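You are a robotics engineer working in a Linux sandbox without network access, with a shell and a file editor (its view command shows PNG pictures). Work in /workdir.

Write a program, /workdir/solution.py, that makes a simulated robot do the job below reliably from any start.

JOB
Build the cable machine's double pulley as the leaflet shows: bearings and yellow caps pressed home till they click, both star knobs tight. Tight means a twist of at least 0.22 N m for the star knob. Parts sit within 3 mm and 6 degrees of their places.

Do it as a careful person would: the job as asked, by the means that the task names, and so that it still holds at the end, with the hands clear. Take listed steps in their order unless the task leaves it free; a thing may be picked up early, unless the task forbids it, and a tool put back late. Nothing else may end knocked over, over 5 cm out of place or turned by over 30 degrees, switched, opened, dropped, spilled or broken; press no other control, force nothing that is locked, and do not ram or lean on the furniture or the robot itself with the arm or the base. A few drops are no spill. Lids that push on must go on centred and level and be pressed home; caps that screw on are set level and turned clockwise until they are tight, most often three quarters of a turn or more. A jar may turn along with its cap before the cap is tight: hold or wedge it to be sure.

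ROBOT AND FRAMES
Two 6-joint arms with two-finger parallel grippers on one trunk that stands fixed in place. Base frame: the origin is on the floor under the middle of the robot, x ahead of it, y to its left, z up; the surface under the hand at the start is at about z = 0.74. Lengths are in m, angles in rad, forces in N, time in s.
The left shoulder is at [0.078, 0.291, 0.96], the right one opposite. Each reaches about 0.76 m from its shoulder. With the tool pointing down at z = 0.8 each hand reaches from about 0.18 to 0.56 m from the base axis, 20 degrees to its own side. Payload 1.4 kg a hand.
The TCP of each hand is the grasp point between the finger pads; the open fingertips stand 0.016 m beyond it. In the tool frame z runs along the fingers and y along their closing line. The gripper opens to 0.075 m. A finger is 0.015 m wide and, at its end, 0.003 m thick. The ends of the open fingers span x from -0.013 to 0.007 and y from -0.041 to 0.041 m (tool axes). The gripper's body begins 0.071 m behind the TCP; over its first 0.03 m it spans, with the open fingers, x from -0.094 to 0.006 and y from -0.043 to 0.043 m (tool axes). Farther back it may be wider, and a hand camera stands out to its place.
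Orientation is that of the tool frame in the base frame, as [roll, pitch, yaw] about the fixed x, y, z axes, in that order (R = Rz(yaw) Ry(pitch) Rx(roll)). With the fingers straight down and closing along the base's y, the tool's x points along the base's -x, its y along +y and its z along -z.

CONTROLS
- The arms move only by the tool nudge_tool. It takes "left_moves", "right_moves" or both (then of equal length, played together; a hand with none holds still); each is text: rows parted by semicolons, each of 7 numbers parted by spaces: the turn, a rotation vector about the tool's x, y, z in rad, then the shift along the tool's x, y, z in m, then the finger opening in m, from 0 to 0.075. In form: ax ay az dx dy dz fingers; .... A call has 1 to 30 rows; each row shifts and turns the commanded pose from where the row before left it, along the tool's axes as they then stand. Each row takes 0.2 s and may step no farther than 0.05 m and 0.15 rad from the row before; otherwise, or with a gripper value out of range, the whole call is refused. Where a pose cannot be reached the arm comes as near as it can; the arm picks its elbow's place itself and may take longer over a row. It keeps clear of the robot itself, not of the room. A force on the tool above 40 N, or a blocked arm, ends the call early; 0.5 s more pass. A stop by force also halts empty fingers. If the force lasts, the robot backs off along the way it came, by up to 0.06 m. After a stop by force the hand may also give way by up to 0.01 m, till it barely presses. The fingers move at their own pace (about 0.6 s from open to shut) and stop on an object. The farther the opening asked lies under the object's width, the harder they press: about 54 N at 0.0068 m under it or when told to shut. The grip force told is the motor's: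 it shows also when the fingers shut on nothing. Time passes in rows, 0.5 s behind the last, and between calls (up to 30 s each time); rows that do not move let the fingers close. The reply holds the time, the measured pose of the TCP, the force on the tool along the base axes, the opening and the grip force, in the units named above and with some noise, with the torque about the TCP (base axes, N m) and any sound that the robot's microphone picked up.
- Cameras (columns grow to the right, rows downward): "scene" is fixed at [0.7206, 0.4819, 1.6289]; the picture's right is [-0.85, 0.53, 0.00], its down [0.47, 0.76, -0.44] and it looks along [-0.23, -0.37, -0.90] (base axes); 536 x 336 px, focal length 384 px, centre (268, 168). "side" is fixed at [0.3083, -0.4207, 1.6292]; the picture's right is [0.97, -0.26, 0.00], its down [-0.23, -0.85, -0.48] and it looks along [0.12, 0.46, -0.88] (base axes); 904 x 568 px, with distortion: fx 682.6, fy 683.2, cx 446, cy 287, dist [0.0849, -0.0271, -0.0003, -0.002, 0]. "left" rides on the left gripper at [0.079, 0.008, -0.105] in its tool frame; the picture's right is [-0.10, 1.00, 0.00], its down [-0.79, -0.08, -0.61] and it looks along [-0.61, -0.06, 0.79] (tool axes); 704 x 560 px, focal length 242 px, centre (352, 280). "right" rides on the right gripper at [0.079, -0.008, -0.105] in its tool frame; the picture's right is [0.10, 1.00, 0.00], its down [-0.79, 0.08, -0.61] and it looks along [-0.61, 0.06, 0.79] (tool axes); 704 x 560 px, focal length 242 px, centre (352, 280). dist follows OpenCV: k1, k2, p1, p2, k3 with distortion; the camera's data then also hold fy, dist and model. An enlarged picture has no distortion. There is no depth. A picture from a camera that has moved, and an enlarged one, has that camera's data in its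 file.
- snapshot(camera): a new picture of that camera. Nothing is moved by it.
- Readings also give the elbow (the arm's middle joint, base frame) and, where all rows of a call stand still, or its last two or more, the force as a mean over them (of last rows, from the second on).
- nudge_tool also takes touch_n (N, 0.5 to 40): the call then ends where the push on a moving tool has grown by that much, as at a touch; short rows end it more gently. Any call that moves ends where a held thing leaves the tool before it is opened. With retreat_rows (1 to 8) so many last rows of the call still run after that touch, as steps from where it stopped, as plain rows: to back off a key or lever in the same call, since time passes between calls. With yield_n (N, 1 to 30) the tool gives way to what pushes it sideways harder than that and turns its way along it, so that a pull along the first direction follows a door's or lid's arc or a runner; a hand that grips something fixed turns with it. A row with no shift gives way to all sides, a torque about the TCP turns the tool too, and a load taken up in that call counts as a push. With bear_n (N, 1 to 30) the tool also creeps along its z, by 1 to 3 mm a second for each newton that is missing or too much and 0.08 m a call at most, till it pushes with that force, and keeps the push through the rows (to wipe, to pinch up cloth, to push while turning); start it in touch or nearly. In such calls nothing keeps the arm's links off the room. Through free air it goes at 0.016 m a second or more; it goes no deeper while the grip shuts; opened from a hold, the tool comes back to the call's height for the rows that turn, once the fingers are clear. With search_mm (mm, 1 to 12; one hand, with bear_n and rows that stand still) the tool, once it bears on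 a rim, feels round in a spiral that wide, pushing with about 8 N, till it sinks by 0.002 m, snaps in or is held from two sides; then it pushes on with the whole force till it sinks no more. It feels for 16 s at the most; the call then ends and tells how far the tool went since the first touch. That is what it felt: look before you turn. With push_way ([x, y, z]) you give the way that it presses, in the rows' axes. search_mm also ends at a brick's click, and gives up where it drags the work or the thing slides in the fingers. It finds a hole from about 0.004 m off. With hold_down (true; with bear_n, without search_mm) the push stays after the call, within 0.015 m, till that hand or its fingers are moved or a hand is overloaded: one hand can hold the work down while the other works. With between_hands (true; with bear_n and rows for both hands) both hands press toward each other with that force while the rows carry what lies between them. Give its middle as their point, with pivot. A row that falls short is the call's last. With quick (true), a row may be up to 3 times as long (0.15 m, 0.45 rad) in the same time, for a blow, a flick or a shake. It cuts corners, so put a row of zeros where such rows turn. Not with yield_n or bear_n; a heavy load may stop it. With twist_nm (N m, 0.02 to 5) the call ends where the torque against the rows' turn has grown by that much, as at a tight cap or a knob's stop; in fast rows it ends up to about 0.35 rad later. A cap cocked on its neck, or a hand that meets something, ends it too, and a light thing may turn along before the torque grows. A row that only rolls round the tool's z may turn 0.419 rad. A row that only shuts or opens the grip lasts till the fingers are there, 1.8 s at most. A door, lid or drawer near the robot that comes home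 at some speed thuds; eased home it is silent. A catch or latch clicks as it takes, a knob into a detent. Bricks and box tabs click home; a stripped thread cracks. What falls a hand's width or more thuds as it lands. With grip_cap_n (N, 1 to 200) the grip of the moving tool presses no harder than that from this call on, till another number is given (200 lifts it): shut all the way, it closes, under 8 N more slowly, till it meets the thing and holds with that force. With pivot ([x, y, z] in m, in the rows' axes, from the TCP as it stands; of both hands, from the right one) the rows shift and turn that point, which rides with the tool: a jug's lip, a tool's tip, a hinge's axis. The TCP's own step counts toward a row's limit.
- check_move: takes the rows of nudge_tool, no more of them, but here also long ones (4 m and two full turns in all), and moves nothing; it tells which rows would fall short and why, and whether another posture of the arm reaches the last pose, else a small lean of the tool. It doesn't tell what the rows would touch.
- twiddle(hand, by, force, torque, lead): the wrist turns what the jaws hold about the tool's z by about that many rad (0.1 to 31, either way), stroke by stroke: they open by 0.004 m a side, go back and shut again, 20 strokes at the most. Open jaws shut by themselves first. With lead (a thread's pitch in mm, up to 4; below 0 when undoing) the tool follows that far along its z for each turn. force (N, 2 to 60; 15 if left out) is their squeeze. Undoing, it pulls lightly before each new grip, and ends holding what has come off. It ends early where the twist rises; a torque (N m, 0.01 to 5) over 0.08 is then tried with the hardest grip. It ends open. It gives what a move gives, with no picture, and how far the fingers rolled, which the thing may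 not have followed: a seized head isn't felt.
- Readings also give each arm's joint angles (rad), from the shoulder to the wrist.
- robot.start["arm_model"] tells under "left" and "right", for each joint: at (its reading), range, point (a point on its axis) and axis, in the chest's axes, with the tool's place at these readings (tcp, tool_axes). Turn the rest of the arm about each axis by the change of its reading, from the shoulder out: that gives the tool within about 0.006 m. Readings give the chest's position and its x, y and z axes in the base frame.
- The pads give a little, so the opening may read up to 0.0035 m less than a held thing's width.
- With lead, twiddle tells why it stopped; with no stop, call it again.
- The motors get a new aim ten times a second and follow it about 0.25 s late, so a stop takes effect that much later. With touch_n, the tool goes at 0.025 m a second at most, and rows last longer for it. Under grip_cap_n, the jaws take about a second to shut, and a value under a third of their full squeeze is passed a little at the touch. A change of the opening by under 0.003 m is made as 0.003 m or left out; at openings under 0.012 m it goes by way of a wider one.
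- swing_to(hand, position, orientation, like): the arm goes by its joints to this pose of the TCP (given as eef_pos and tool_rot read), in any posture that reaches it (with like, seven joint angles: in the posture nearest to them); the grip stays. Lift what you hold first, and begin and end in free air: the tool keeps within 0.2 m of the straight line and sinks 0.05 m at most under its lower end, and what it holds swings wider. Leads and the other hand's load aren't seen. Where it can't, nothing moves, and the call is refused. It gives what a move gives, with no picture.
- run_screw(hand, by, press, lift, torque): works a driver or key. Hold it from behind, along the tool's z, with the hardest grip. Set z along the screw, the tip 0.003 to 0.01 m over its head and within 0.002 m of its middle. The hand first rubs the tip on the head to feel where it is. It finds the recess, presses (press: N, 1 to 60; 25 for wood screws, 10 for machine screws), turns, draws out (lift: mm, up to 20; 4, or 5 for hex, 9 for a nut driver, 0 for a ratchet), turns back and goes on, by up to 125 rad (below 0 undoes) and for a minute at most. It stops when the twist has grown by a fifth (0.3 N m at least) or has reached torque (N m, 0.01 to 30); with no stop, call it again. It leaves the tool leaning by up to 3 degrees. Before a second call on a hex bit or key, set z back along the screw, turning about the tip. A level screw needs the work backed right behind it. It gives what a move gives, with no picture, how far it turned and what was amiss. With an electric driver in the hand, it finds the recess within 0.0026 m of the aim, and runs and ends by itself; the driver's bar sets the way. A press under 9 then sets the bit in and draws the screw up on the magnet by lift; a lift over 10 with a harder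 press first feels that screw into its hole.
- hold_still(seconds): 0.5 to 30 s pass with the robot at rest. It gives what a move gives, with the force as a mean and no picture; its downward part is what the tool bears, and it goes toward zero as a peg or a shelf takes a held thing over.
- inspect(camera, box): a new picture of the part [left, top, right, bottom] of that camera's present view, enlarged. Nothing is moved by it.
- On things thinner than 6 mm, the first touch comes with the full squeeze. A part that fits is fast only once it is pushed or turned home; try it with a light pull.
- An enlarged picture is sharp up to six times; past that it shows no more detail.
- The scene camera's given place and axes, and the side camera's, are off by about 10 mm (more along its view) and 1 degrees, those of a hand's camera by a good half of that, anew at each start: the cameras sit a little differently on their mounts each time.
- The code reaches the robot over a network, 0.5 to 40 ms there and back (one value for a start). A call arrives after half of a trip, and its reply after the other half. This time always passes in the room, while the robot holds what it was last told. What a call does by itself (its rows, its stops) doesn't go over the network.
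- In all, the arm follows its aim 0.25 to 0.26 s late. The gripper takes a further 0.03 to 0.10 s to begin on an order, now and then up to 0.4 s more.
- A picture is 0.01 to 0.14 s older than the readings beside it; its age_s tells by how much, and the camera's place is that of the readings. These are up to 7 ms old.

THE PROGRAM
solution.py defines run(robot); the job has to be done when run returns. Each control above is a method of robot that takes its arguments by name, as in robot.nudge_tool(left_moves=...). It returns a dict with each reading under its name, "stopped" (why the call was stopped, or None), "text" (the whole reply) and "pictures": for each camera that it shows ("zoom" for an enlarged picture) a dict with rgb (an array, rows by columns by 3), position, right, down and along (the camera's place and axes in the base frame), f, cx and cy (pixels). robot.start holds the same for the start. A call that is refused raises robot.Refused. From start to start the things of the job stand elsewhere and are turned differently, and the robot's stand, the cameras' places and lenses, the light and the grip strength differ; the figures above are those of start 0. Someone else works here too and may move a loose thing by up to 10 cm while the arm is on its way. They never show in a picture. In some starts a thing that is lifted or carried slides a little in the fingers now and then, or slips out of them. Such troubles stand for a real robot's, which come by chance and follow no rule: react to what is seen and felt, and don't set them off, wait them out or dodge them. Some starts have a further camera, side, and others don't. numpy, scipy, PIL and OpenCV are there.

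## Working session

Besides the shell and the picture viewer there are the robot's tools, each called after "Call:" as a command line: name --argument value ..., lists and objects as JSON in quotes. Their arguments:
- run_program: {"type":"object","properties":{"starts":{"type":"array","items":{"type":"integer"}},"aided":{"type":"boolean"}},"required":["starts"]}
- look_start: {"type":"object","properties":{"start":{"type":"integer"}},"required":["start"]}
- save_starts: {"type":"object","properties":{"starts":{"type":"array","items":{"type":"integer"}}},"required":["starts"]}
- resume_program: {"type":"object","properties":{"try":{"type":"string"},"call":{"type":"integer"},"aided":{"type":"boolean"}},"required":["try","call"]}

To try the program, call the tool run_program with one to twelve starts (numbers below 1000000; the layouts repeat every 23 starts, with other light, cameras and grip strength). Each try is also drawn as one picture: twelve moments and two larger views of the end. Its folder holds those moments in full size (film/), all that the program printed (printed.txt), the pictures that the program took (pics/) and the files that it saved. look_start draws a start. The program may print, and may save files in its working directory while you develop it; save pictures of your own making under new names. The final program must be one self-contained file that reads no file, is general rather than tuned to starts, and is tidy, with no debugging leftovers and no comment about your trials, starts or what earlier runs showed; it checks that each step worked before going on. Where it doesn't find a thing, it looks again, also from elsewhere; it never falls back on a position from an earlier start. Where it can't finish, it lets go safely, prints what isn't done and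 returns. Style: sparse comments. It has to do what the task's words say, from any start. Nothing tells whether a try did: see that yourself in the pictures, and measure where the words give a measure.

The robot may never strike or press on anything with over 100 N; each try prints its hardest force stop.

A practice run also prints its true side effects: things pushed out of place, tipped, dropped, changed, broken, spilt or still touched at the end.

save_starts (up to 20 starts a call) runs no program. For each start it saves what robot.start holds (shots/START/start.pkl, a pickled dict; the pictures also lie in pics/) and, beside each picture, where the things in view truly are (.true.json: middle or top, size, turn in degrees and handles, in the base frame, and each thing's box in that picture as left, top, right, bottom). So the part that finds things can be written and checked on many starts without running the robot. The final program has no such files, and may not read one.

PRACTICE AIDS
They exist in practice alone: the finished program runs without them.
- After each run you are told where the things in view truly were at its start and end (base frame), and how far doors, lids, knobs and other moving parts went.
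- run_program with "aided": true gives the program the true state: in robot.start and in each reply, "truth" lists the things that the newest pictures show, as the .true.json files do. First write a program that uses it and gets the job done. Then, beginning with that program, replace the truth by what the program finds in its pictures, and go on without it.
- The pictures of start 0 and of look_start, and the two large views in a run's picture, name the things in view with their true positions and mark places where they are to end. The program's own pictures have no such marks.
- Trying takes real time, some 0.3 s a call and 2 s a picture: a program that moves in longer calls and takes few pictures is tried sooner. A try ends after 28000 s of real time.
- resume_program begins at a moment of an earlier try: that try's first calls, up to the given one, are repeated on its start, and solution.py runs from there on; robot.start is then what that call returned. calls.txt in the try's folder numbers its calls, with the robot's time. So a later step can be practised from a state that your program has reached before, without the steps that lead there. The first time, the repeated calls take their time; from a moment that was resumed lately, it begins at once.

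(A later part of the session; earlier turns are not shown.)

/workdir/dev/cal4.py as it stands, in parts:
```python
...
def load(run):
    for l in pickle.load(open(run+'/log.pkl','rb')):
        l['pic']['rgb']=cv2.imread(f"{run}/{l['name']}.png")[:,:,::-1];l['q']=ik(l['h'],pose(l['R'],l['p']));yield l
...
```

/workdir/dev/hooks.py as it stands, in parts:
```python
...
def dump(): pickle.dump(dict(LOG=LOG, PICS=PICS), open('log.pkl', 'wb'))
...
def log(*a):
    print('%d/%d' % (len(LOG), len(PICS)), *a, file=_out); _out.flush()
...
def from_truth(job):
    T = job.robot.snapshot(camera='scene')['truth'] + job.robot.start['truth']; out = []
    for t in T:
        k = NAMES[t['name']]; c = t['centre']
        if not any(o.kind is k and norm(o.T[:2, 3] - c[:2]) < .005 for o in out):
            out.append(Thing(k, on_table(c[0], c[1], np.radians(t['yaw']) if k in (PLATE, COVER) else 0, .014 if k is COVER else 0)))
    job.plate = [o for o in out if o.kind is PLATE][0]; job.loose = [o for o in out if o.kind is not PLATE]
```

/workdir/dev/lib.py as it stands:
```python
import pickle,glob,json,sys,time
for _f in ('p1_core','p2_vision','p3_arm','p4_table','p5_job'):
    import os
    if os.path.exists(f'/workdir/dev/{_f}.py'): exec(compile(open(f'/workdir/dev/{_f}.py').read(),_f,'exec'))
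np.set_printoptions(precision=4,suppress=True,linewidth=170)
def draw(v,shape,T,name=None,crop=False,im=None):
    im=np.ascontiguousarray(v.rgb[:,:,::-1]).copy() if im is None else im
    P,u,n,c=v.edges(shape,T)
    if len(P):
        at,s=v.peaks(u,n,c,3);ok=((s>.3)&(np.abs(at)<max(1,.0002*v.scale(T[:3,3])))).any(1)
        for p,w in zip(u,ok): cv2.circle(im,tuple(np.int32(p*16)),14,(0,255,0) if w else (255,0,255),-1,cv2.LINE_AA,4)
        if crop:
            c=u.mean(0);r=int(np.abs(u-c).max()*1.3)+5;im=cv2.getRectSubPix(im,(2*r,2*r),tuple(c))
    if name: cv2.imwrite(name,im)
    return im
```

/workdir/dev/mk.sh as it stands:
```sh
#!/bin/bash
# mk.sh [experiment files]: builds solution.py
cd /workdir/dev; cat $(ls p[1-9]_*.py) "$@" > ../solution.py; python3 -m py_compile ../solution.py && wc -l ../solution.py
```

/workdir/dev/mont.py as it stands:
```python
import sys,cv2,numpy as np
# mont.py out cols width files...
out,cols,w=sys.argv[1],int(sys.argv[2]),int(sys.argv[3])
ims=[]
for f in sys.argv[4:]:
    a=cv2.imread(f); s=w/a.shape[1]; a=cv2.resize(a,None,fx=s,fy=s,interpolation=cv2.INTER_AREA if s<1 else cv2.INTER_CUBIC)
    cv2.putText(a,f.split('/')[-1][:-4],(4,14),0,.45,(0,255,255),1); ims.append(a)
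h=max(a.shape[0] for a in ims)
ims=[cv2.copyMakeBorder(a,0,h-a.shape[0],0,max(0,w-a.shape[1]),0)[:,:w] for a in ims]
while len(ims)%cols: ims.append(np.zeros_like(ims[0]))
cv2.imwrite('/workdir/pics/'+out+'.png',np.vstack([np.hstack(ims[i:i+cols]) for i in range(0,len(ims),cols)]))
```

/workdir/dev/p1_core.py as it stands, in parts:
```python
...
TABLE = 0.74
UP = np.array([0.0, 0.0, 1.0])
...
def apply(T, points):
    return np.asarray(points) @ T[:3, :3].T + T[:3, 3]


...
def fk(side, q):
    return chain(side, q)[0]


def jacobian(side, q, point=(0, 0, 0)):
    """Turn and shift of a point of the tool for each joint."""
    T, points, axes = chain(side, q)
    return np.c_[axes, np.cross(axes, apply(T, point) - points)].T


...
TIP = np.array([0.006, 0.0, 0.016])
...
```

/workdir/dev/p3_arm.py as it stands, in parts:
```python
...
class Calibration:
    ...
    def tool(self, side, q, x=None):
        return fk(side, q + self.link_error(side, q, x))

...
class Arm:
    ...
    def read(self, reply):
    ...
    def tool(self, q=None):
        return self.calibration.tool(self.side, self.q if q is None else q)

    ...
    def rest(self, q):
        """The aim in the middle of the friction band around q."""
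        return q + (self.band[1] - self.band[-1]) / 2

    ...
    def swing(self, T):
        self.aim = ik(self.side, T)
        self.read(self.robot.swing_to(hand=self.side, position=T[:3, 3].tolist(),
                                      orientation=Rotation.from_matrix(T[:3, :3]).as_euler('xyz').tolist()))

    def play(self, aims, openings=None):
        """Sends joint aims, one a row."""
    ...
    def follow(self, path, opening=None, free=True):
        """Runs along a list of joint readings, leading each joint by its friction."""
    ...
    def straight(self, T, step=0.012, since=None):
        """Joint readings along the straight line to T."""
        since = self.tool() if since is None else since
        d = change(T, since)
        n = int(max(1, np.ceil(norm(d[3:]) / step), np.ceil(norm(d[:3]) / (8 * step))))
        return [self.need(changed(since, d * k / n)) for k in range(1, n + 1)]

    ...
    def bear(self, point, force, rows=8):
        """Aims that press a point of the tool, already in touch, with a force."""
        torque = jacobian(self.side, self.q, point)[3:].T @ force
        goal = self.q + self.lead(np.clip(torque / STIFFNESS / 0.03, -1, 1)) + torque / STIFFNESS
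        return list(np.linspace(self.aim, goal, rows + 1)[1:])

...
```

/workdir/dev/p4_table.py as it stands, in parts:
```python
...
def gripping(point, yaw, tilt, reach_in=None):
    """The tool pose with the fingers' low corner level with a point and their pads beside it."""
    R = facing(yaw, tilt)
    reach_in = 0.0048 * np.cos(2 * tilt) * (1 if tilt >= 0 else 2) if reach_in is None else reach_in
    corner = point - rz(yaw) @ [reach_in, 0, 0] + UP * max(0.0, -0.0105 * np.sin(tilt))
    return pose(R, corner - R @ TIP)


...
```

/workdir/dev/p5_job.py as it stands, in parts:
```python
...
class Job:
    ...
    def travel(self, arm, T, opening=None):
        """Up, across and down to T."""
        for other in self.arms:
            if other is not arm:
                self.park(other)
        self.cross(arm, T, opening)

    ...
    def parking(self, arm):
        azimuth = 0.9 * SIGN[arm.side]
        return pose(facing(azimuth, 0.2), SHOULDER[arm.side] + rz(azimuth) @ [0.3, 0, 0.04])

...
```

```bash
cd /workdir; cat runs/010_start0/out.txt; echo; cat runs/010_start2/out.txt; ls runs/010_start0 runs/010_start0/film; cd dev; python3 mont.py m 3 520 ../runs/010_start0/v01[3-9].png ../runs/010_start0/v02[01].png
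```

```text
1/2 left [-0.2 -0.2 0.2 0.0 -0.0 -0.0] 0.8200934579439252
2/3 left [-2.8 2.4 -0.9 -0.9 -0.7 -0.0] 0.8557692307692307
3/4 left [1.5 0.4 2.8 -0.1 0.9 -0.4] 0.8249400479616307
4/5 left [-3.3 -1.4 -1.1 -0.4 -1.0 0.5] 0.8341463414634146
6/7 right [0.9 1.9 0.9 -0.0 -0.4 0.2] 0.7788235294117647
7/8 right [0.8 1.0 0.1 0.1 -0.2 0.1] 0.8120649651972158
8/9 right [-0.5 3.4 2.9 -0.5 0.0 0.1] 0.7162790697674418
9/10 right [-0.6 -1.9 -5.0 1.0 -0.4 -0.1] 0.7670588235294118
9/10 [-22.4 5.6 -17.1 27.1 -2.8 -45.1 0.5 1.9 2.6 3.5 -5.5 9.2 7.8 -1.2 -2.5 4.7 23.8 -19.1 7.0 -34.9 31.3 48.4 1.1 2.1 2.8 2.8 9.7 -1.9 1.3 0.5 -3.1 0.1 417.8 78.6 112.3]
9/10 [(np.float64(0.12110888025628808), np.float64(-0.3115611285353169), np.float64(0.3490658503988659)), (np.float64(0.22582863537594777), np.float64(-0.10212161829599736), np.float64(0.3490658503988659))]
17/12 w 0.007 46.5
24/13 plate [-1.4 -0.1 8.7 -7.7 8.5 1.1]
24/13 pick spacer left [ 0.   -0.43  0.35] 0.17453292519943295 [570.0 69.0 740.0]
44/16 picked [570.3 80.2 740.7] w 0.0176 34.1 [3.6 0.0 17.5] [-340.2 -9.6 -940.3]
58/20 aligned spacer -0.041 0 [-0.2 0.4 0.6] [1.7 1.9 61.3]
59/20 dipped [1.4 1.3 59.5]
60/21 sunk [3.3 0.9 53.8]
61/22 Traceback (most recent call last):
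  File "solution.py", line 1120, in run
    job.thread(a,x,seat,y);job.let_go(a);job.mounted.append((kind,x,seat))
    ~~~~~~~~~~^^^^^^^^^^^^
  File "solution.py", line 1033, in thread
    self.see_load(arm)
    ~~~~~~~~~~~~~^^^^^
  File "solution.py", line 885, in see_load
    raise Failed(f'the {kind.name} is not seen in the hand')
<run_path>.Failed: the spacer is not seen in the hand


1/2 left [0.1 0.4 0.1 -0.1 0.0 -0.0] 0.7897196261682243
2/3 left [-2.4 1.2 -0.2 -0.4 -0.6 -0.0] 0.8364485981308412
3/4 left [2.3 -0.0 1.0 -0.2 -0.2 0.1] 0.8305489260143198
4/5 left [-0.9 1.4 -3.1 -0.9 -1.6 0.0] 0.8390501319261213
6/7 right [-0.4 0.2 -0.3 -0.1 -0.0 0.0] 0.8321513002364066
7/8 right [-1.1 0.5 -0.7 -0.1 -0.3 -0.1] 0.8111380145278451
8/9 right [1.0 1.6 3.9 -1.1 0.9 -0.4] 0.31516587677725116
9/10 right [0.2 1.1 -1.4 0.2 -0.4 -0.3] 0.8527315914489311
9/10 [0.3 -15.8 3.1 -26.9 10.8 -0.2 0.8 2.1 2.4 3.3 3.1 6.1 4.0 3.0 -0.3 -0.3 0.1 -10.3 -2.3 -24.6 -1.2 -5.8 0.9 2.0 2.6 3.2 -2.0 1.6 -1.4 -1.1 3.6 -2.5 491.2 65.1 -1493.8]
9/10 [(np.float64(0.28740840454596617), np.float64(0.07557261235164403), np.float64(0.3490658503988659)), (np.float64(0.2885502486121625), np.float64(-1.0763446939646135), np.float64(0.3490658503988659))]
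19/12 w 0.0075 17.1
26/13 plate [-4.8 0.2 -0.9 -5.1 11.3 1.6]
26/13 pick spacer left [ 0.   -0.67  0.35] 0.17453292519943295 [364.0 57.0 740.0]
54/15 Traceback (most recent call last):
  File "solution.py", line 1119, in run
    job.pick(a,t,*g[1:]);log('picked',f1(t.T[:3,3]),'w',a.width,a.grip,f1(a.in_hand[:3,3]),f1(a.in_hand[:3,2]))
    ~~~~~~~~^^^^^^^^^^^^
  File "solution.py", line 946, in pick
    raise Failed(f'the {kind.name} is not between the fingers')
<run_path>.Failed: the spacer is not between the fingers

runs/010_start0:
calls.txt
film
film.png
log.pkl
out.txt
pics
printed.txt
solution.py
v000.png
v001.png
v002.png
v003.png
v004.png
v005.png
v006.png
v007.png
v008.png
v009.png
v010.png
v011.png
v012.png
v013.png
v014.png
v015.png
v016.png
v017.png
v018.png
v019.png
v020.png
v021.png

runs/010_start0/film:
00_0s.png
01_11s.png
02_25s.png
03_38s.png
04_53s.png
05_65s.png
06_72s.png
07_85s.png
08_97s.png
09_108s.png
10_125s.png
11_138s.png
```

View /workdir/pics/m.png

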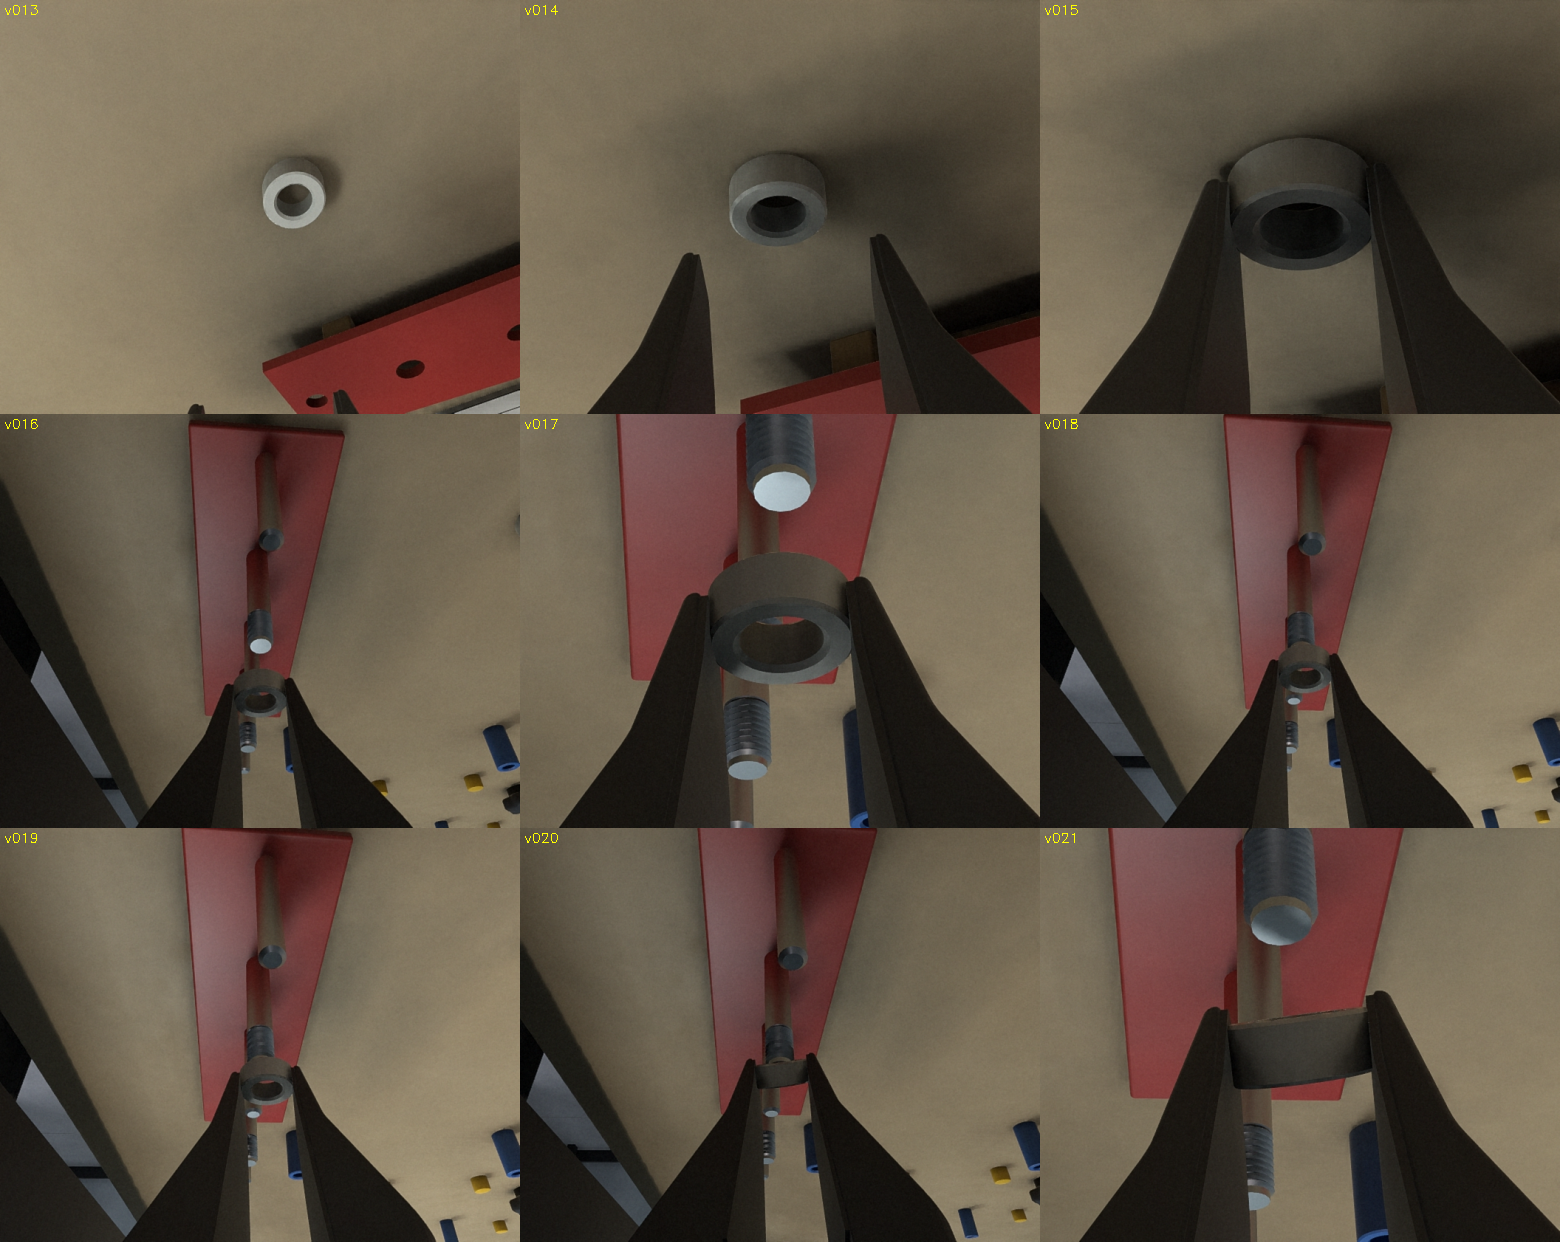

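View /workdir/start0/pics/000_side.png

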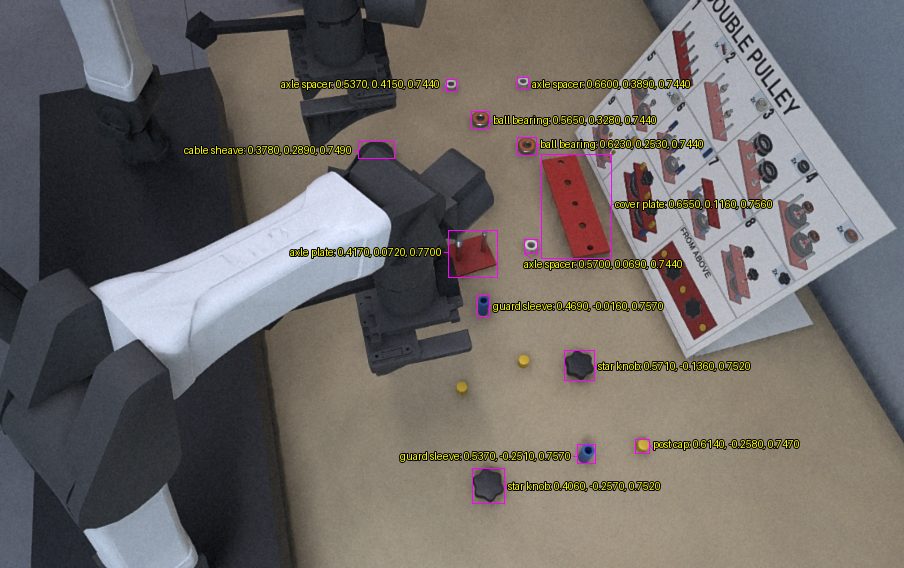

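```bash
cd /workdir/dev; cat > an4.py <<'E'
from lib import *
run=sys.argv[1];a,b=int(sys.argv[2]),int(sys.argv[3])
L=pickle.load(open(f'/workdir/runs/{run}/log.pkl','rb'))
f1=lambda v,k=1e3:'['+' '.join('%6.1f'%x for x in np.ravel(v)*k)+']'
for i,l in list(enumerate(L['LOG']))[a:b]:
    T=fk(l['side'],l['q'])
    print(i,l['by'][:6],len(l['aims']),'dq',f1(l['q']-l['q0']),'aim-q',f1(l['aims'][-1]-l['q']),'tip',f1(apply(T,TIP)),'w %.1f/%.1f'%(l['w']*1e3,l['g']*1e3),f1(l['wrench'][3:],1))
for i,p in enumerate(L['PICS']):
    if a<=p['call']<=b: print('pic',i,p['call'],p['by'],[(f['shape'][:6],round(f['quality'],2),f['count'],f1(f['T'][:3,3])) for f in p['fits']])
E
python3 an4.py 010_start2 26 55; python3 an4.py 010_start0 56 62; python3 mont.py m 2 600 ../runs/010_start2/v01[34].png
```

```text
26 follow 19 dq [-339.6  -29.6  160.0 -344.3 -269.1 -1001.3] aim-q [   5.8    8.9    0.5  -64.5  -25.6    9.8] tip [ 352.7   72.6  818.0] w 30.8/31.0 [   0.2    0.0   -0.9]
27 follow 9 dq [ -15.3  143.1   72.9 -214.8   -5.6   -5.7] aim-q [   9.4   14.0  -13.4  -56.2  -24.1    4.5] tip [ 356.9   75.7  756.2] w 30.8/31.0 [   0.2    0.5   -0.3]
28 pulse 3 dq [   0.3    2.5   -2.9   -6.9   -2.4   -0.2] aim-q [  10.7   11.4   -8.6  -53.1  -23.1    6.3] tip [ 358.6   73.7  756.1] w 30.8/31.0 [  -0.2    0.0   -0.8]
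29 pulse 3 dq [   0.4    5.2   -8.4   -1.6   -7.6   -0.6] aim-q [  10.3    6.2   -0.3  -51.5  -15.6    6.9] tip [ 360.0   70.7  756.1] w 30.8/31.0 [   2.0   -2.0   -0.7]
30 pulse 3 dq [   8.3    0.3   -0.3   -2.1    0.5    6.4] aim-q [   1.9    6.0   -2.1  -49.3  -16.1    0.5] tip [ 358.4   67.6  756.1] w 30.8/31.0 [   2.4   -1.7   -1.0]
31 pulse 3 dq [  -3.8   -0.2   -0.1    0.1   -8.9   -6.8] aim-q [   3.7   -2.3   -2.3  -38.6  -11.5    6.9] tip [ 358.5   67.7  756.2] w 30.8/31.0 [  -0.1   -2.1   -1.5]
32 pulse 3 dq [  -3.9    0.2   -0.3   -0.1   -7.6   -7.1] aim-q [   3.8   -2.6   -2.1  -38.2  -13.8    7.2] tip [ 358.9   68.0  756.2] w 30.8/31.0 [  -0.1   -1.6   -3.5]
33 pulse 3 dq [  -3.9    0.0    0.1    0.1  -14.9   -5.9] aim-q [   3.8   -2.5   -2.5  -37.9   -9.3    6.0] tip [ 358.2   67.3  756.2] w 30.8/31.0 [   1.2   -2.3   -1.9]
34 pulse 3 dq [  -0.9    0.0   -0.1    0.7   -5.1   -2.6] aim-q [   0.9   -2.4   -2.3  -38.9  -14.2    2.6] tip [ 357.9   67.0  756.2] w 30.8/31.0 [   0.7   -2.1   -1.7]
35 pulse 3 dq [  -0.4    0.3    0.1   -0.8   -4.0   -2.0] aim-q [   0.3   -2.8   -2.5  -37.8  -12.9    2.1] tip [ 357.7   66.6  756.1] w 30.8/31.0 [   1.3   -2.4   -1.5]
36 pulse 3 dq [  -0.6   -0.1    0.2    0.1   -1.3   -2.3] aim-q [   0.5   -2.3   -2.6  -38.3  -13.1    2.3] tip [ 357.7   66.7  756.1] w 30.8/31.0 [   1.1   -2.5   -2.2]
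37 pulse 3 dq [  -1.9   -0.1    0.0   -1.9   -4.4   -3.4] aim-q [   1.8   -2.4   -2.4  -36.6  -10.6    3.5] tip [ 358.1   66.5  756.2] w 30.8/31.0 [   0.9   -1.3   -1.7]
38 pulse 3 dq [  -0.5   -0.0    0.1   -0.2   -4.9   -1.8] aim-q [   0.4   -2.4   -2.5  -36.4  -10.7    1.9] tip [ 357.8   66.0  756.2] w 30.8/31.0 [   1.3   -1.9   -3.2]
39 pulse 3 dq [   0.1   -0.0    0.1    0.1    0.1   -5.3] aim-q [  -0.2   -2.4   -2.5  -36.6  -12.4    5.4] tip [ 357.9   66.2  756.2] w 30.8/31.0 [   0.2   -1.5   -1.9]
40 follow 6 dq [   5.6   17.4   28.4  -37.9   56.2   23.8] aim-q [  12.2   19.3  -19.8  -49.1  -21.2   13.8] tip [ 357.3   75.4  744.9] w 30.8/31.0 [   0.5    1.1    0.1]
41 pulse 3 dq [   7.2   21.8  -23.4  -15.6  -10.5    7.9] aim-q [   7.0    2.2    4.2  -38.8  -12.6    7.9] tip [ 361.7   65.6  742.5] w 30.8/31.0 [   2.0   -2.7   -1.7]
42 pulse 3 dq [   0.3   -1.4   12.9   -0.7    0.6    2.1] aim-q [   6.7    1.0   -8.7  -38.1  -13.2    5.8] tip [ 357.6   68.7  740.3] w 30.8/31.0 [   2.1   -1.8   -1.4]
43 pulse 3 dq [  -0.0    0.3   -0.1    0.4    0.3    1.1] aim-q [   6.7    3.3   -8.6  -38.5  -13.5    4.7] tip [ 357.5   68.8  740.2] w 30.8/31.0 [   2.0   -2.6   -0.8]
44 pulse 3 dq [  -3.8   -0.7    1.4   -3.4  -13.8   -5.2] aim-q [   5.7    0.3   -3.8  -42.1  -10.6    7.3] tip [ 357.4   67.8  740.3] w 30.8/31.0 [   2.9   -3.0   -2.2]
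45 pulse 3 dq [  -1.8   -0.8    1.6   -1.8   -4.8   -3.8] aim-q [   3.7    0.4   -4.0  -42.2  -15.4    5.9] tip [ 357.3   67.9  740.3] w 30.8/31.0 [   3.1   -4.5   -2.0]
46 pulse 3 dq [  -1.8   -0.4    0.2    0.1   -4.8   -2.9] aim-q [   3.7   -0.0   -2.6  -44.5  -15.6    5.0] tip [ 357.3   67.8  740.4] w 30.8/31.0 [   3.1   -3.3   -2.3]
47 pulse 3 dq [   0.2   -1.0    1.9   -1.8   -0.3   -1.9] aim-q [   1.8    0.5   -4.3  -42.3  -19.9    4.0] tip [ 357.1   67.9  740.4] w 30.8/31.0 [   3.4   -2.8   -2.0]
48 pulse 3 dq [  -0.0   -0.4    1.7   -1.9    0.0   -0.0] aim-q [   2.0   -0.0   -4.1  -42.8  -20.1    2.1] tip [ 357.0   68.0  740.2] w 30.8/31.0 [   2.7   -3.6   -1.8]
49 pulse 3 dq [  -0.7   -0.7    1.4   -1.7   -1.7   -1.8] aim-q [   2.6    0.3   -3.8  -44.0  -18.5    3.9] tip [ 357.0   68.1  740.3] w 30.8/31.0 [   2.9   -3.1   -2.3]
50 pulse 3 dq [  -0.1   -0.0    0.1    0.0    0.0   -0.1] aim-q [   2.1   -0.4   -2.5  -45.9  -20.4    2.2] tip [ 357.0   68.1  740.2] w 30.8/31.0 [   2.6   -3.6   -2.4]
51 pulse 3 dq [  -1.2   -1.9    4.3   -5.3   -3.1   -2.0] aim-q [   3.1    1.5   -6.7  -40.8  -17.7    4.1] tip [ 356.9   68.2  740.2] w 30.8/31.0 [   2.4   -4.1   -2.0]
52 pulse 3 dq [  -0.5   -0.6    0.8   -0.5   -2.0   -1.7] aim-q [   2.4    0.2   -3.2  -46.0  -18.7    3.7] tip [ 356.8   68.2  740.3] w 30.8/31.0 [   3.3   -3.8   -1.8]
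53 grip 6 dq [   0.4   -0.0   -0.0   -0.0    1.9    0.2] aim-q [   2.1    0.2   -3.2  -46.0  -20.6    3.6] tip [ 356.9   68.3  740.3] w 12.8/13.0 [   3.4   -2.9   -1.9]
pic 12 26 view [('plate_', np.float64(0.34), np.int64(142), '[ 274.4   -9.0  740.0]'), ('plate_', np.float64(0.83), np.int64(342), '[ 275.0   -9.2  742.1]')]
pic 13 27 view [('spacer', np.float64(0.96), np.int64(89), '[ 369.4   58.3  741.3]')]
pic 14 28 view [('spacer', np.float64(0.9), np.int64(77), '[ 368.4   58.3  741.2]')]
56 pulse 3 dq [  -0.2    0.2    0.2   -8.1    5.4   -0.1] aim-q [  -0.1   -3.1   -4.5    0.6   -4.9   -0.9] tip [ 262.2  134.8  804.4] w 17.6/13.0 [   1.1   -1.1   -0.5]
57 pulse 3 dq [  -1.2    0.8   -0.2    3.3   -6.9   -1.3] aim-q [   0.9   -3.7   -4.1   -3.3    1.6    0.3] tip [ 261.0  134.6  804.3] w 17.6/13.0 [   1.1   -1.0   -0.1]
58 follow 5 dq [   0.3    9.2   -1.6   -0.2   -0.2    0.2] aim-q [  -0.6   16.8   -2.6   -3.1   -0.4   -1.2] tip [ 260.3  134.9  802.4] w 17.6/13.0 [  -1.9   -0.3    4.9]
59 follow 7 dq [   1.8   11.7   23.0  -48.1   -7.5    1.6] aim-q [  -1.2   32.3   18.8  -54.4    9.7   -4.1] tip [ 259.7  133.0  796.2] w 17.6/13.0 [  -2.4    1.4   10.5]
60 follow 5 dq [  -2.4  -53.7  -28.1   70.6   -1.8   -1.7] aim-q [   2.1    9.1   -2.3   -6.3    1.1    0.7] tip [ 261.5  132.1  813.1] w 17.6/13.0 [  -0.8   -0.3    0.3]
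pic 19 58 view [('plate_', np.float64(0.92), np.int64(223), '[ 261.4  100.7  740.3]')]
pic 20 60 view [('plate_', np.float64(0.88), np.int64(211), '[ 261.2  100.7  739.7]')]
pic 21 61 see_load [('spacer', np.float64(0.19), np.int64(15), '[ 263.7  137.1  810.8]')]
```

View /workdir/pics/m.png

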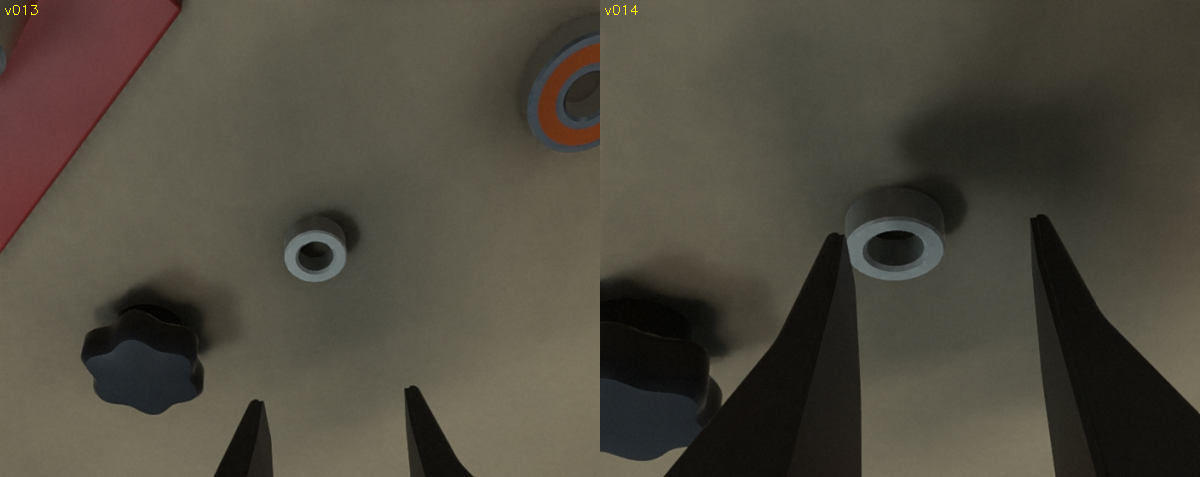

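```bash
cd /workdir/dev; python3 an4.py 010_start2 0 28 | cut -c1-220; cat > an5.py <<'E'
from lib import *
L=pickle.load(open(f'/workdir/runs/010_start2/log.pkl','rb'))
for i in range(18,28):
    l=L['LOG'][i];print(i,l['side'],'q',l['q'],'min',l['aims'].min(0),'max',l['aims'].max(0))
E
python3 an5.py; sed -n 30,50p ../runs/010_start2/calls.txt | cut -c1-200
```

```text
0 follow 20 dq [1406.0 -122.3  269.1 -272.3  -29.5  -33.0] aim-q [   0.8    1.3   -1.8   -2.4   11.9   14.3] tip [ 322.6  153.2  946.5] w 75.0/75.0 [  -0.2    0.5   -0.2]
1 follow 12 dq [   1.7  572.0 -408.2  -21.1 -152.2 -662.8] aim-q [  -1.8    0.5   -8.4    1.4    0.9   -0.7] tip [ 420.6  101.1  862.1] w 75.0/75.0 [  -0.9    0.4   -0.9]
2 follow 19 dq [ -53.4   42.2  -64.8  130.6  209.7 1317.4] aim-q [   0.2    2.9   -4.1    2.3    3.2    1.6] tip [ 403.8  108.5  863.9] w 75.0/75.0 [  -1.9    1.1   -0.5]
3 follow 12 dq [  39.6   41.3   28.1 -330.0  -55.8 -649.4] aim-q [   3.2   -2.3    1.4   -6.5   -0.5   -0.4] tip [ 460.5   83.2  841.1] w 75.0/75.0 [   0.4   -1.2   -0.4]
4 follow 25 dq [-1389.7 -536.5  167.2  520.1   14.8   23.0] aim-q [  -3.6   -9.6    8.9   -6.4  -14.9  -15.5] tip [ 244.2  530.8  983.1] w 75.0/75.0 [   0.6   -0.4    0.6]
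5 follow 22 dq [1600.4 -120.1  272.9 -285.9  -19.6  -33.8] aim-q [  -1.0   -0.1   -5.0    0.4   10.4   10.4] tip [ 288.7 -104.7  945.3] w 75.0/75.0 [   0.5   -1.0    0.1]
6 follow 12 dq [   2.5  578.0 -424.0  -17.2  169.9  695.1] aim-q [  -3.2   -4.8    2.8   -2.0    5.0    6.6] tip [ 374.8  -29.4  862.4] w 75.0/75.0 [   0.8    2.4    0.6]
7 follow 19 dq [  39.4   29.6  -45.1  126.3 -212.7 -1328.8] aim-q [   0.2   -2.5   -0.7    4.3   -3.9   -3.0] tip [ 362.3  -49.4  864.0] w 75.0/75.0 [   0.7   -0.7    0.3]
8 follow 12 dq [ -37.6   37.6   33.5 -334.9   53.2  646.9] aim-q [  -1.2   -1.9   -2.8   -1.3    1.4    3.6] tip [ 405.6   -5.0  841.7] w 75.0/75.0 [  -0.2   -1.0   -0.8]
9 follow 27 dq [-1601.3 -541.8  170.9  520.0   17.0   19.9] aim-q [  -5.4   -1.8   -0.6    0.9  -15.5  -15.8] tip [ 241.8 -529.9  982.9] w 75.0/75.0 [   1.5   -1.2    1.0]
10 follow 28 dq [1414.9  684.4 -373.8 -410.0  176.6  553.4] aim-q [   1.9    4.2  -12.0    0.8    3.4    1.0] tip [ 482.8   66.3  828.5] w 20.0/20.0 [  -1.2    1.4   -0.7]
11 follow 5 dq [   1.4   27.9   42.8  -69.3   -0.1   -0.2] aim-q [   2.6    1.5   -4.8   -5.3    3.6    2.3] tip [ 482.6   65.6  805.9] w 20.0/20.0 [  -1.4    0.7    0.2]
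12 pulse 3 dq [  -1.9    0.1    0.1   -2.4   -8.3    0.3] aim-q [   1.8   -0.4   -4.2   -3.1    0.3   -0.2] tip [ 482.8   64.8  805.9] w 20.0/20.0 [  -0.4   -0.2   -0.8]
13 pulse 3 dq [   7.3   -0.7    1.2   -0.5   10.3   -0.3] aim-q [  -1.4    0.5   -5.4   -1.9    1.7    0.3] tip [ 481.9   63.4  805.9] w 20.0/20.0 [   0.1   -0.3   -0.1]
14 follow 8 dq [  -1.7   47.7   26.7  -77.4   -0.5    4.2] aim-q [   0.3   -7.5   11.2   -7.8    2.3   -1.0] tip [ 484.8   62.3  778.8] w 20.0/20.0 [  -0.9    0.0    0.0]
15 pulse 3 dq [   0.5   -0.7   18.7   -4.9    0.6   -0.4] aim-q [  -0.5   -6.7   -4.2   -6.8   -0.0    0.5] tip [ 480.2   64.9  774.4] w 20.0/20.0 [  -1.5    1.5    0.3]
16 pulse 3 dq [   1.7   -0.2   -0.2   -9.5   -0.3   -0.0] aim-q [  -1.8   -7.6   -2.0    1.0    0.9    0.1] tip [ 482.0   62.8  774.8] w 20.0/20.0 [   0.8   -0.2   -0.4]
17 pulse 3 dq [  -0.1   -5.0    1.5    2.1    5.4   -0.1] aim-q [   0.1   -2.3   -3.7   -1.1    1.7    0.2] tip [ 482.4   63.8  776.7] w 20.0/20.0 [   0.5   -1.2   -0.4]
18 grip 7 dq [  -0.1    0.1    0.3    0.3    1.9    0.0] aim-q [   0.1   -2.4   -3.9   -1.4   -0.2    0.2] tip [ 482.4   64.2  776.6] w 7.5/0.0 [   1.5   -1.4   -0.7]
19 follow 9 dq [  -2.4  -50.0 -228.4  346.7    0.4   -2.3] aim-q [   2.3  -52.6   -4.6  -18.9    0.2    2.4] tip [ 474.7   70.2  853.0] w 7.5/0.0 [   3.7   -2.4   -5.4]
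20 follow 21 dq [ 488.5 -276.3  759.6 -405.1   92.8  424.3] aim-q [   2.6  -21.0  -26.4   -2.6    8.6   -5.8] tip [ 265.8   -8.6  784.2] w 7.5/0.0 [  -1.6    1.9   -5.9]
21 follow 7 dq [  -0.2    9.0    9.9  -22.7    1.6   -0.0] aim-q [   2.8   27.6   -2.3  -74.6    7.0   -5.8] tip [ 266.3   -8.7  779.1] w 7.7/0.0 [  -1.3    0.4   -0.2]
22 put_do 1 dq [  -0.7   -1.0   -0.1    4.0   -0.3   -0.1] aim-q [   0.7   -4.7   -4.6   -8.8    0.8    0.2] tip [ 266.1   -7.9  779.4] w 7.7/0.0 [   0.3   -0.7   -3.4]
23 let_go 4 dq [   0.2    0.1    0.4   17.1    0.5    0.4] aim-q [   0.4   -4.7   -5.0  -26.0    0.3   -0.2] tip [ 263.6   -3.9  779.2] w 19.8/20.0 [   0.4   -1.9   -1.4]
24 follow 6 dq [  -1.7 -104.7 -123.0  259.5   -1.1   -1.8] aim-q [   1.7   -9.4   17.2  -55.6    1.6    1.9] tip [ 261.0    1.1  842.9] w 19.8/20.0 [   1.6   -2.9    0.5]
25 follow 5 dq [  -0.2    0.1    2.6   -0.1    0.5    0.2] aim-q [   1.8  -10.3   16.5  -57.7    1.2    1.7] tip [ 260.7    1.9  842.3] w 19.8/20.0 [  -0.5   -1.2   -0.6]
26 follow 19 dq [-339.6  -29.6  160.0 -344.3 -269.1 -1001.3] aim-q [   5.8    8.9    0.5  -64.5  -25.6    9.8] tip [ 352.7   72.6  818.0] w 30.8/31.0 [   0.2    0.0   -0.9]
27 follow 9 dq [ -15.3  143.1   72.9 -214.8   -5.6   -5.7] aim-q [   9.4   14.0  -13.4  -56.2  -24.1    4.5] tip [ 356.9   75.7  756.2] w 30.8/31.0 [   0.2    0.5   -0.3]
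pic 0 1 see_fingers [('shape', np.float64(0.9), np.int64(103), '[  -3.7    1.0   -0.2]')]
pic 1 1 view [('plate_', np.float64(0.12), np.int64(52), '[ 483.1   66.7  742.3]'), ('plate_', np.float64(0.79), np.int64(338), '[ 477.7   69.5  729.1]')]
pic 2 2 view [('plate_', np.float64(0.84), np.int64(358), '[ 491.9   62.6  738.3]')]
pic 3 3 view [('plate_', np.float64(0.83), np.int64(348), '[ 491.1   67.3  740.1]')]
pic 4 4 view [('plate_', np.float64(0.39), np.int64(148), '[ 490.2   64.4  740.3]'), ('plate_', np.float64(0.84), np.int64(318), '[ 490.4   63.2  740.1]')]
pic 5 6 see_fingers [('shape', np.float64(0.96), np.int64(109), '[   0.9   -4.0    2.4]')]
pic 6 6 view [('plate_', np.float64(0.09), np.int64(39), '[ 491.7   62.9  739.5]'), ('plate_', np.float64(0.83), np.int64(352), '[ 481.9   54.2  726.7]')]
pic 7 7 view [('plate_', np.float64(0.81), np.int64(335), '[ 491.0   64.2  740.0]')]
pic 8 8 view [('plate_', np.float64(0.5), np.int64(215), '[ 490.6   67.0  738.9]'), ('plate_', np.float64(0.68), np.int64(287), '[ 489.5   66.7  739.3]'), ('plate_', np.float64(0.68), np.int64(287), '[ 489.5   66.7  739.
pic 9 9 view [('plate_', np.float64(0.85), np.int64(359), '[ 491.5   64.6  739.5]')]
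pic 10 11 view [('plate_', np.float64(0.85), np.int64(350), '[ 490.7   64.2  740.6]')]
pic 11 12 view [('plate_', np.float64(0.85), np.int64(348), '[ 490.3   64.0  740.5]')]
pic 12 26 view [('plate_', np.float64(0.34), np.int64(142), '[ 274.4   -9.0  740.0]'), ('plate_', np.float64(0.83), np.int64(342), '[ 275.0   -9.2  742.1]')]
pic 13 27 view [('spacer', np.float64(0.96), np.int64(89), '[ 369.4   58.3  741.3]')]
pic 14 28 view [('spacer', np.float64(0.9), np.int64(77), '[ 368.4   58.3  741.2]')]
18 left q [0.5255 0.8656 1.3298 0.6742 1.7608 0.5708] min [0.5256 0.8632 1.3259 0.6727 1.7606 0.5709] max [0.5256 0.8632 1.3259 0.6727 1.7606 0.5709]
19 left q [0.523  0.8157 1.1014 1.0208 1.7612 0.5685] min [0.5254 0.7359 1.0787 0.7437 1.7614 0.5708] max [0.5254 0.8113 1.2853 1.0254 1.7614 0.5708]
20 left q [1.0115 0.5394 1.861  0.6157 1.854  0.9928] min [0.5517 0.3689 1.0257 0.5917 1.7844 0.5996] max [1.0235 0.758  1.8531 1.1176 1.8813 1.0016]
21 left q [1.0113 0.5484 1.8709 0.5931 1.8555 0.9928] min [1.0121 0.5712 1.8686 0.4976 1.8626 0.9724] max [1.0235 0.6032 1.8851 0.5667 1.8812 0.9915]
22 left q [1.0105 0.5474 1.8708 0.597  1.8553 0.9927] min [1.0112 0.5427 1.8663 0.5882 1.8561 0.9929] max [1.0112 0.5427 1.8663 0.5882 1.8561 0.9929]
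23 left q [1.0108 0.5475 1.8712 0.6141 1.8558 0.9931] min [1.0112 0.5427 1.8663 0.5882 1.8561 0.9929] max [1.0112 0.5427 1.8663 0.5882 1.8561 0.9929]
24 left q [1.009  0.4428 1.7483 0.8737 1.8547 0.9912] min [1.0107 0.4061 1.7489 0.6983 1.8564 0.9932] max [1.0107 0.4739 1.8221 0.839  1.8564 0.9932]
25 left q [1.0089 0.4429 1.7509 0.8736 1.8552 0.9914] min [1.0098 0.4047 1.7674 0.797  1.8559 0.9922] max [1.0107 0.4345 1.7819 0.8223 1.8564 0.9932]
26 left q [ 0.6692  0.4133  1.9109  0.5293  1.5861 -0.0099] min [ 0.6657  0.3499  1.7705  0.4439  1.5418 -0.0147] max [0.9885 0.4502 1.9279 0.8336 1.8275 0.9446]
27 left q [ 0.654   0.5564  1.9838  0.3145  1.5805 -0.0156] min [ 0.6539  0.4626  1.9417  0.2353  1.5378 -0.0111] max [ 0.6682  0.6003  1.9872  0.4508  1.563  -0.0101]
30 58.7 s nudge_tool
31 59.9 s nudge_tool
32 61.0 s nudge_tool
33 62.1 s nudge_tool
34 69.7 s nudge_tool
35 72.0 s nudge_tool
36 76.9 s nudge_tool
37 77.8 s nudge_tool
38 78.5 s nudge_tool
39 80.0 s nudge_tool
40 81.8 s nudge_tool
41 83.3 s nudge_tool
42 83.3 s inspect
43 88.1 s nudge_tool
44 88.1 s inspect
45 90.6 s nudge_tool
46 90.6 s inspect
47 91.8 s nudge_tool
48 92.9 s nudge_tool
49 94.0 s nudge_tool
50 95.2 s nudge_tool
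```

```bash
cd /workdir/dev; cat > an6.py <<'E'
from lib import *
import plot
X=[];Y=[];tag=[]
for f in sorted(glob.glob('/workdir/runs/0*/log.pkl')):
    try: L=pickle.load(open(f,'rb'))['LOG']
    except Exception as e: continue
    for i,l in enumerate(L):
        if 'wrench' not in l or len(l['wrench'])!=6 or len(l['q'])!=6: continue
        if '010_start2' in f and i>20: continue
        J=jacobian(l['side'],l['q']);X.append(l['aims'][-1]-l['q']);Y.append(-J.T@l['wrench']);tag.append((f[14:24],i))
X=np.array(X);Y=np.array(Y);print(len(X))
for j in range(6):
    k=X[:,j]@Y[:,j]/(X[:,j]@X[:,j]);print(j,k,np.std(Y[:,j]-k*X[:,j]),np.corrcoef(X[:,j],Y[:,j])[0,1],X[:,j].std())
for i in np.argsort(-np.abs(X).max(1))[:14]: print(tag[i],X[i]*1e3,Y[i])
E
cat plot.py; python3 an6.py
```

```text
import cv2,numpy as np
COL=[(200,0,0),(0,150,0),(0,0,220),(0,150,200),(160,0,160),(100,100,0),(0,0,0)]
def panel(series,title='',w=300,h=240,xl=None,yl=None,line=False):
    im=np.full((h,w,3),255,np.uint8)
    X=np.concatenate([np.ravel(s[0]) for s in series]);Y=np.concatenate([np.ravel(s[1]) for s in series])
    xl=xl or (X.min(),X.max()+1e-9);yl=yl or (Y.min(),Y.max()+1e-9)
    f=lambda x,y:(int(30+(x-xl[0])/(xl[1]-xl[0])*(w-40)),int(h-18-(y-yl[0])/(yl[1]-yl[0])*(h-36)))
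    def ticks(l):
        st=10**np.floor(np.log10((l[1]-l[0])/2));st*=1 if (l[1]-l[0])/st<8 else 2
        return np.arange(np.ceil(l[0]/st),np.floor(l[1]/st)+1)*st
    for t in ticks(xl): cv2.line(im,f(t,yl[0]),f(t,yl[1]),(225,)*3);cv2.putText(im,'%g'%round(t,6),(f(t,0)[0]-8,h-4),0,.32,(0,0,0))
    for t in ticks(yl): cv2.line(im,f(xl[0],t),f(xl[1],t),(225,)*3);cv2.putText(im,'%g'%round(t,6),(0,f(0,t)[1]+3),0,.32,(0,0,0))
    for i,s in enumerate(series):
        P=[f(x,y) for x,y in zip(np.ravel(s[0]),np.ravel(s[1]))]
        for q in P: cv2.circle(im,q,2,COL[i%7],-1)
        if line: cv2.polylines(im,[np.array(P)],False,COL[i%7])
    cv2.putText(im,title,(34,12),0,.4,(0,0,0));return im
def save(ps,cols,name='m'):
    ps=list(ps)
    while len(ps)%cols: ps.append(np.full_like(ps[0],255))
    cv2.imwrite(f'/workdir/pics/{name}.png',np.vstack([np.hstack(ps[i:i+cols]) for i in range(0,len(ps),cols)]))
836
0 -0.7240976941051545 0.21100088779953474 -0.02280349070126621 0.0015307738332673202
1 23.548787638933856 0.3600360395533343 0.27934453056723185 0.004661226196243887
2 33.72262274898447 0.5143931751197062 0.32953619351162466 0.004232147848724842
3 -2.3354531245816204 0.3626864074111808 -0.04429336982619415 0.005601529401008311
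4 1.3363647300481554 0.0883632890788421 0.07737425677796943 0.004722992525919557
5 3.9215682431659293 0.03833232543268475 0.40763824677385324 0.004389014454941631
('010_start0', 19) [  1.1319  18.9949  12.5987 -88.656   -6.3025  -5.8822] [ 0.0706  2.5839  0.8877 -0.512  -0.0324 -0.0545]
('009_start2', 21) [ -3.4541  26.857   23.0539 -69.5063  -3.7408  -2.8863] [ 0.2256  0.5383  0.1582 -0.1643 -0.06    0.0559]
('010_start0', 59) [ -1.2119  32.2925  18.8265 -54.4419   9.722   -4.0825] [-0.2     2.0627  1.1517 -0.3558  0.1927 -0.0218]
('009_start2', 20) [  0.8513 -53.0736  -2.008  -12.1836  -0.8249   1.2819] [ 0.2772 -1.5971  0.0203  0.9956 -0.1365  0.1232]
('010_start2', 19) [  2.3403 -52.5915  -4.5786 -18.9389   0.209    2.3694] [-0.146  -2.0914 -0.2564  0.9805  0.0823 -0.1214]
('010_start0', 17) [  0.4981 -31.1399 -30.5754  -7.0497  -0.3094   1.8601] [ 0.0677 -2.0637 -1.217   0.0426  0.0219 -0.0056]
('010_start2', 20) [  2.5883 -20.9707 -26.3772  -2.5905   8.5907  -5.7896] [-0.0822 -2.466  -2.2231 -0.6411  0.1539  0.0482]
('010_start0', 18) [  0.8306 -25.6612 -12.4774  -7.5375  -6.892    4.9428] [ 0.1365 -1.1508 -0.5064  0.2596 -0.1665  0.075 ]
('008_start1', 178) [ -2.8352   3.151  -24.0181  12.7405  -0.1734  -0.4315] [-0.1081 -0.341  -0.7101 -0.3394  0.0338  0.0002]
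('010_start0', 37) [  0.33     7.479  -20.3577  -2.8749  -0.5585  -1.6517] [ 0.3171 -1.2125 -2.177  -1.8855 -0.0688  0.0252]
('008_start1', 375) [ -0.9689   1.7511 -20.1179   7.2184  -0.6752  -4.4092] [ 0.3021 -0.5306 -0.847  -0.3217 -0.1851  0.0273]
('008_start1', 333) [ 3.5962 -6.7925 12.1015 -7.7017 19.2692  7.3599] [ 0.2484 -0.7239 -1.3607 -1.01   -0.0732  0.0822]
('008_start1', 215) [ -1.1622  -3.0185  -2.2625  -3.1701 -18.8889 -12.6713] [ 0.0956 -0.1955  0.1096  0.1976 -0.0931 -0.023 ]
('010_start0', 0) [ 1.379  -0.1476 -3.0489 -1.8325 18.8468 -1.6832] [ 0.1359  0.0373  0.4284  0.325  -0.0154  0.0102]
```

```bash
cd /workdir/dev; cat > e3.py <<'E'
def run(robot):
  try:
    job=Job(robot);L,R=job.arms
    for a in job.arms: a.swing(job.parking(a))
    from_truth(job);a=L
    def probe(tag):
        base=a.aim.copy();r=[]
        for s in(1,-1):
            a.play([base+s*np.array([.03,.05,.04,.05,.04,.04])*k for k in(.5,1,1,1)]);r.append(a.aim-a.q)
        a.play([base]*2);log('probe',tag,f1((r[0]+r[1])/2),'band',f1((r[0]-r[1])/2))
    spot=np.array([.28,.02,TABLE]);P=lambda h,t=.35:gripping(spot+UP*h,-np.pi/2,t,0)
    job.travel(a,P(.05),.02);probe('start')
    for F in(10,20,30):
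        a.follow(a.straight(P(.012)));a.follow(a.straight(P(-.012),.004),free=False);q0=a.q.copy()
        log('touch',f1(apply(a.tool(),TIP)),f1(a.aim-a.q),a.wrench)
        try:
            aims=a.bear(TIP,-F*UP,8);a.play(aims+[aims[-1]]*4)
        except Stopped as e: log('STOP',e)
        log('press',F,'tip',f1(apply(a.tool(),TIP)),'aim-q',f1(a.aim-a.q),'dq',f1(a.q-q0),'tau',-jacobian(a.side,a.q).T@a.wrench,a.wrench)
        if F==20: log(a.text)
        a.play([a.aim]*3);log('still',f1(apply(a.tool(),TIP)),a.wrench)
        a.play(list(np.linspace(a.aim,a.rest(a.q),6)));log('eased',f1(apply(a.tool(),TIP)),a.wrench)
        a.follow(a.straight(P(.05)),free=False);probe(F);a.swing(fk(a.side,a.q));probe('swung')
    for depth in(.02,.035):
        a.follow(a.straight(P(.012)));a.follow(a.straight(P(-depth),.005),free=False)
        log('deep',depth,f1(apply(a.tool(),TIP)),f1(a.aim-a.q),a.wrench);log(a.text[-400:])
        a.play([a.rest(a.q)]);log('rest',f1(apply(a.tool(),TIP)),f1(a.aim-a.q),a.wrench)
        a.follow(a.straight(P(.05)),free=False);probe(depth);a.swing(fk(a.side,a.q))
    a.follow(a.straight(P(.012)));a.follow(a.straight(P(-.008),.004),free=False)
    way=(a.tool()[:3,:3].T@-UP).tolist()
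    for F in(10,25):
        r=robot.nudge_tool(left_moves='; '.join(['0 0 0 0 0 0 0.02']*25),bear_n=F,push_way=way);a.read(r);log('bear_n',F,f1(apply(a.tool(),TIP)),a.wrench,r['stopped']);log(r['text'][:500])
  except Exception:
    import traceback;log(traceback.format_exc())
  finally: dump()
E
./mk.sh hooks.py e3.py
```

```text
1116 ../solution.py
```

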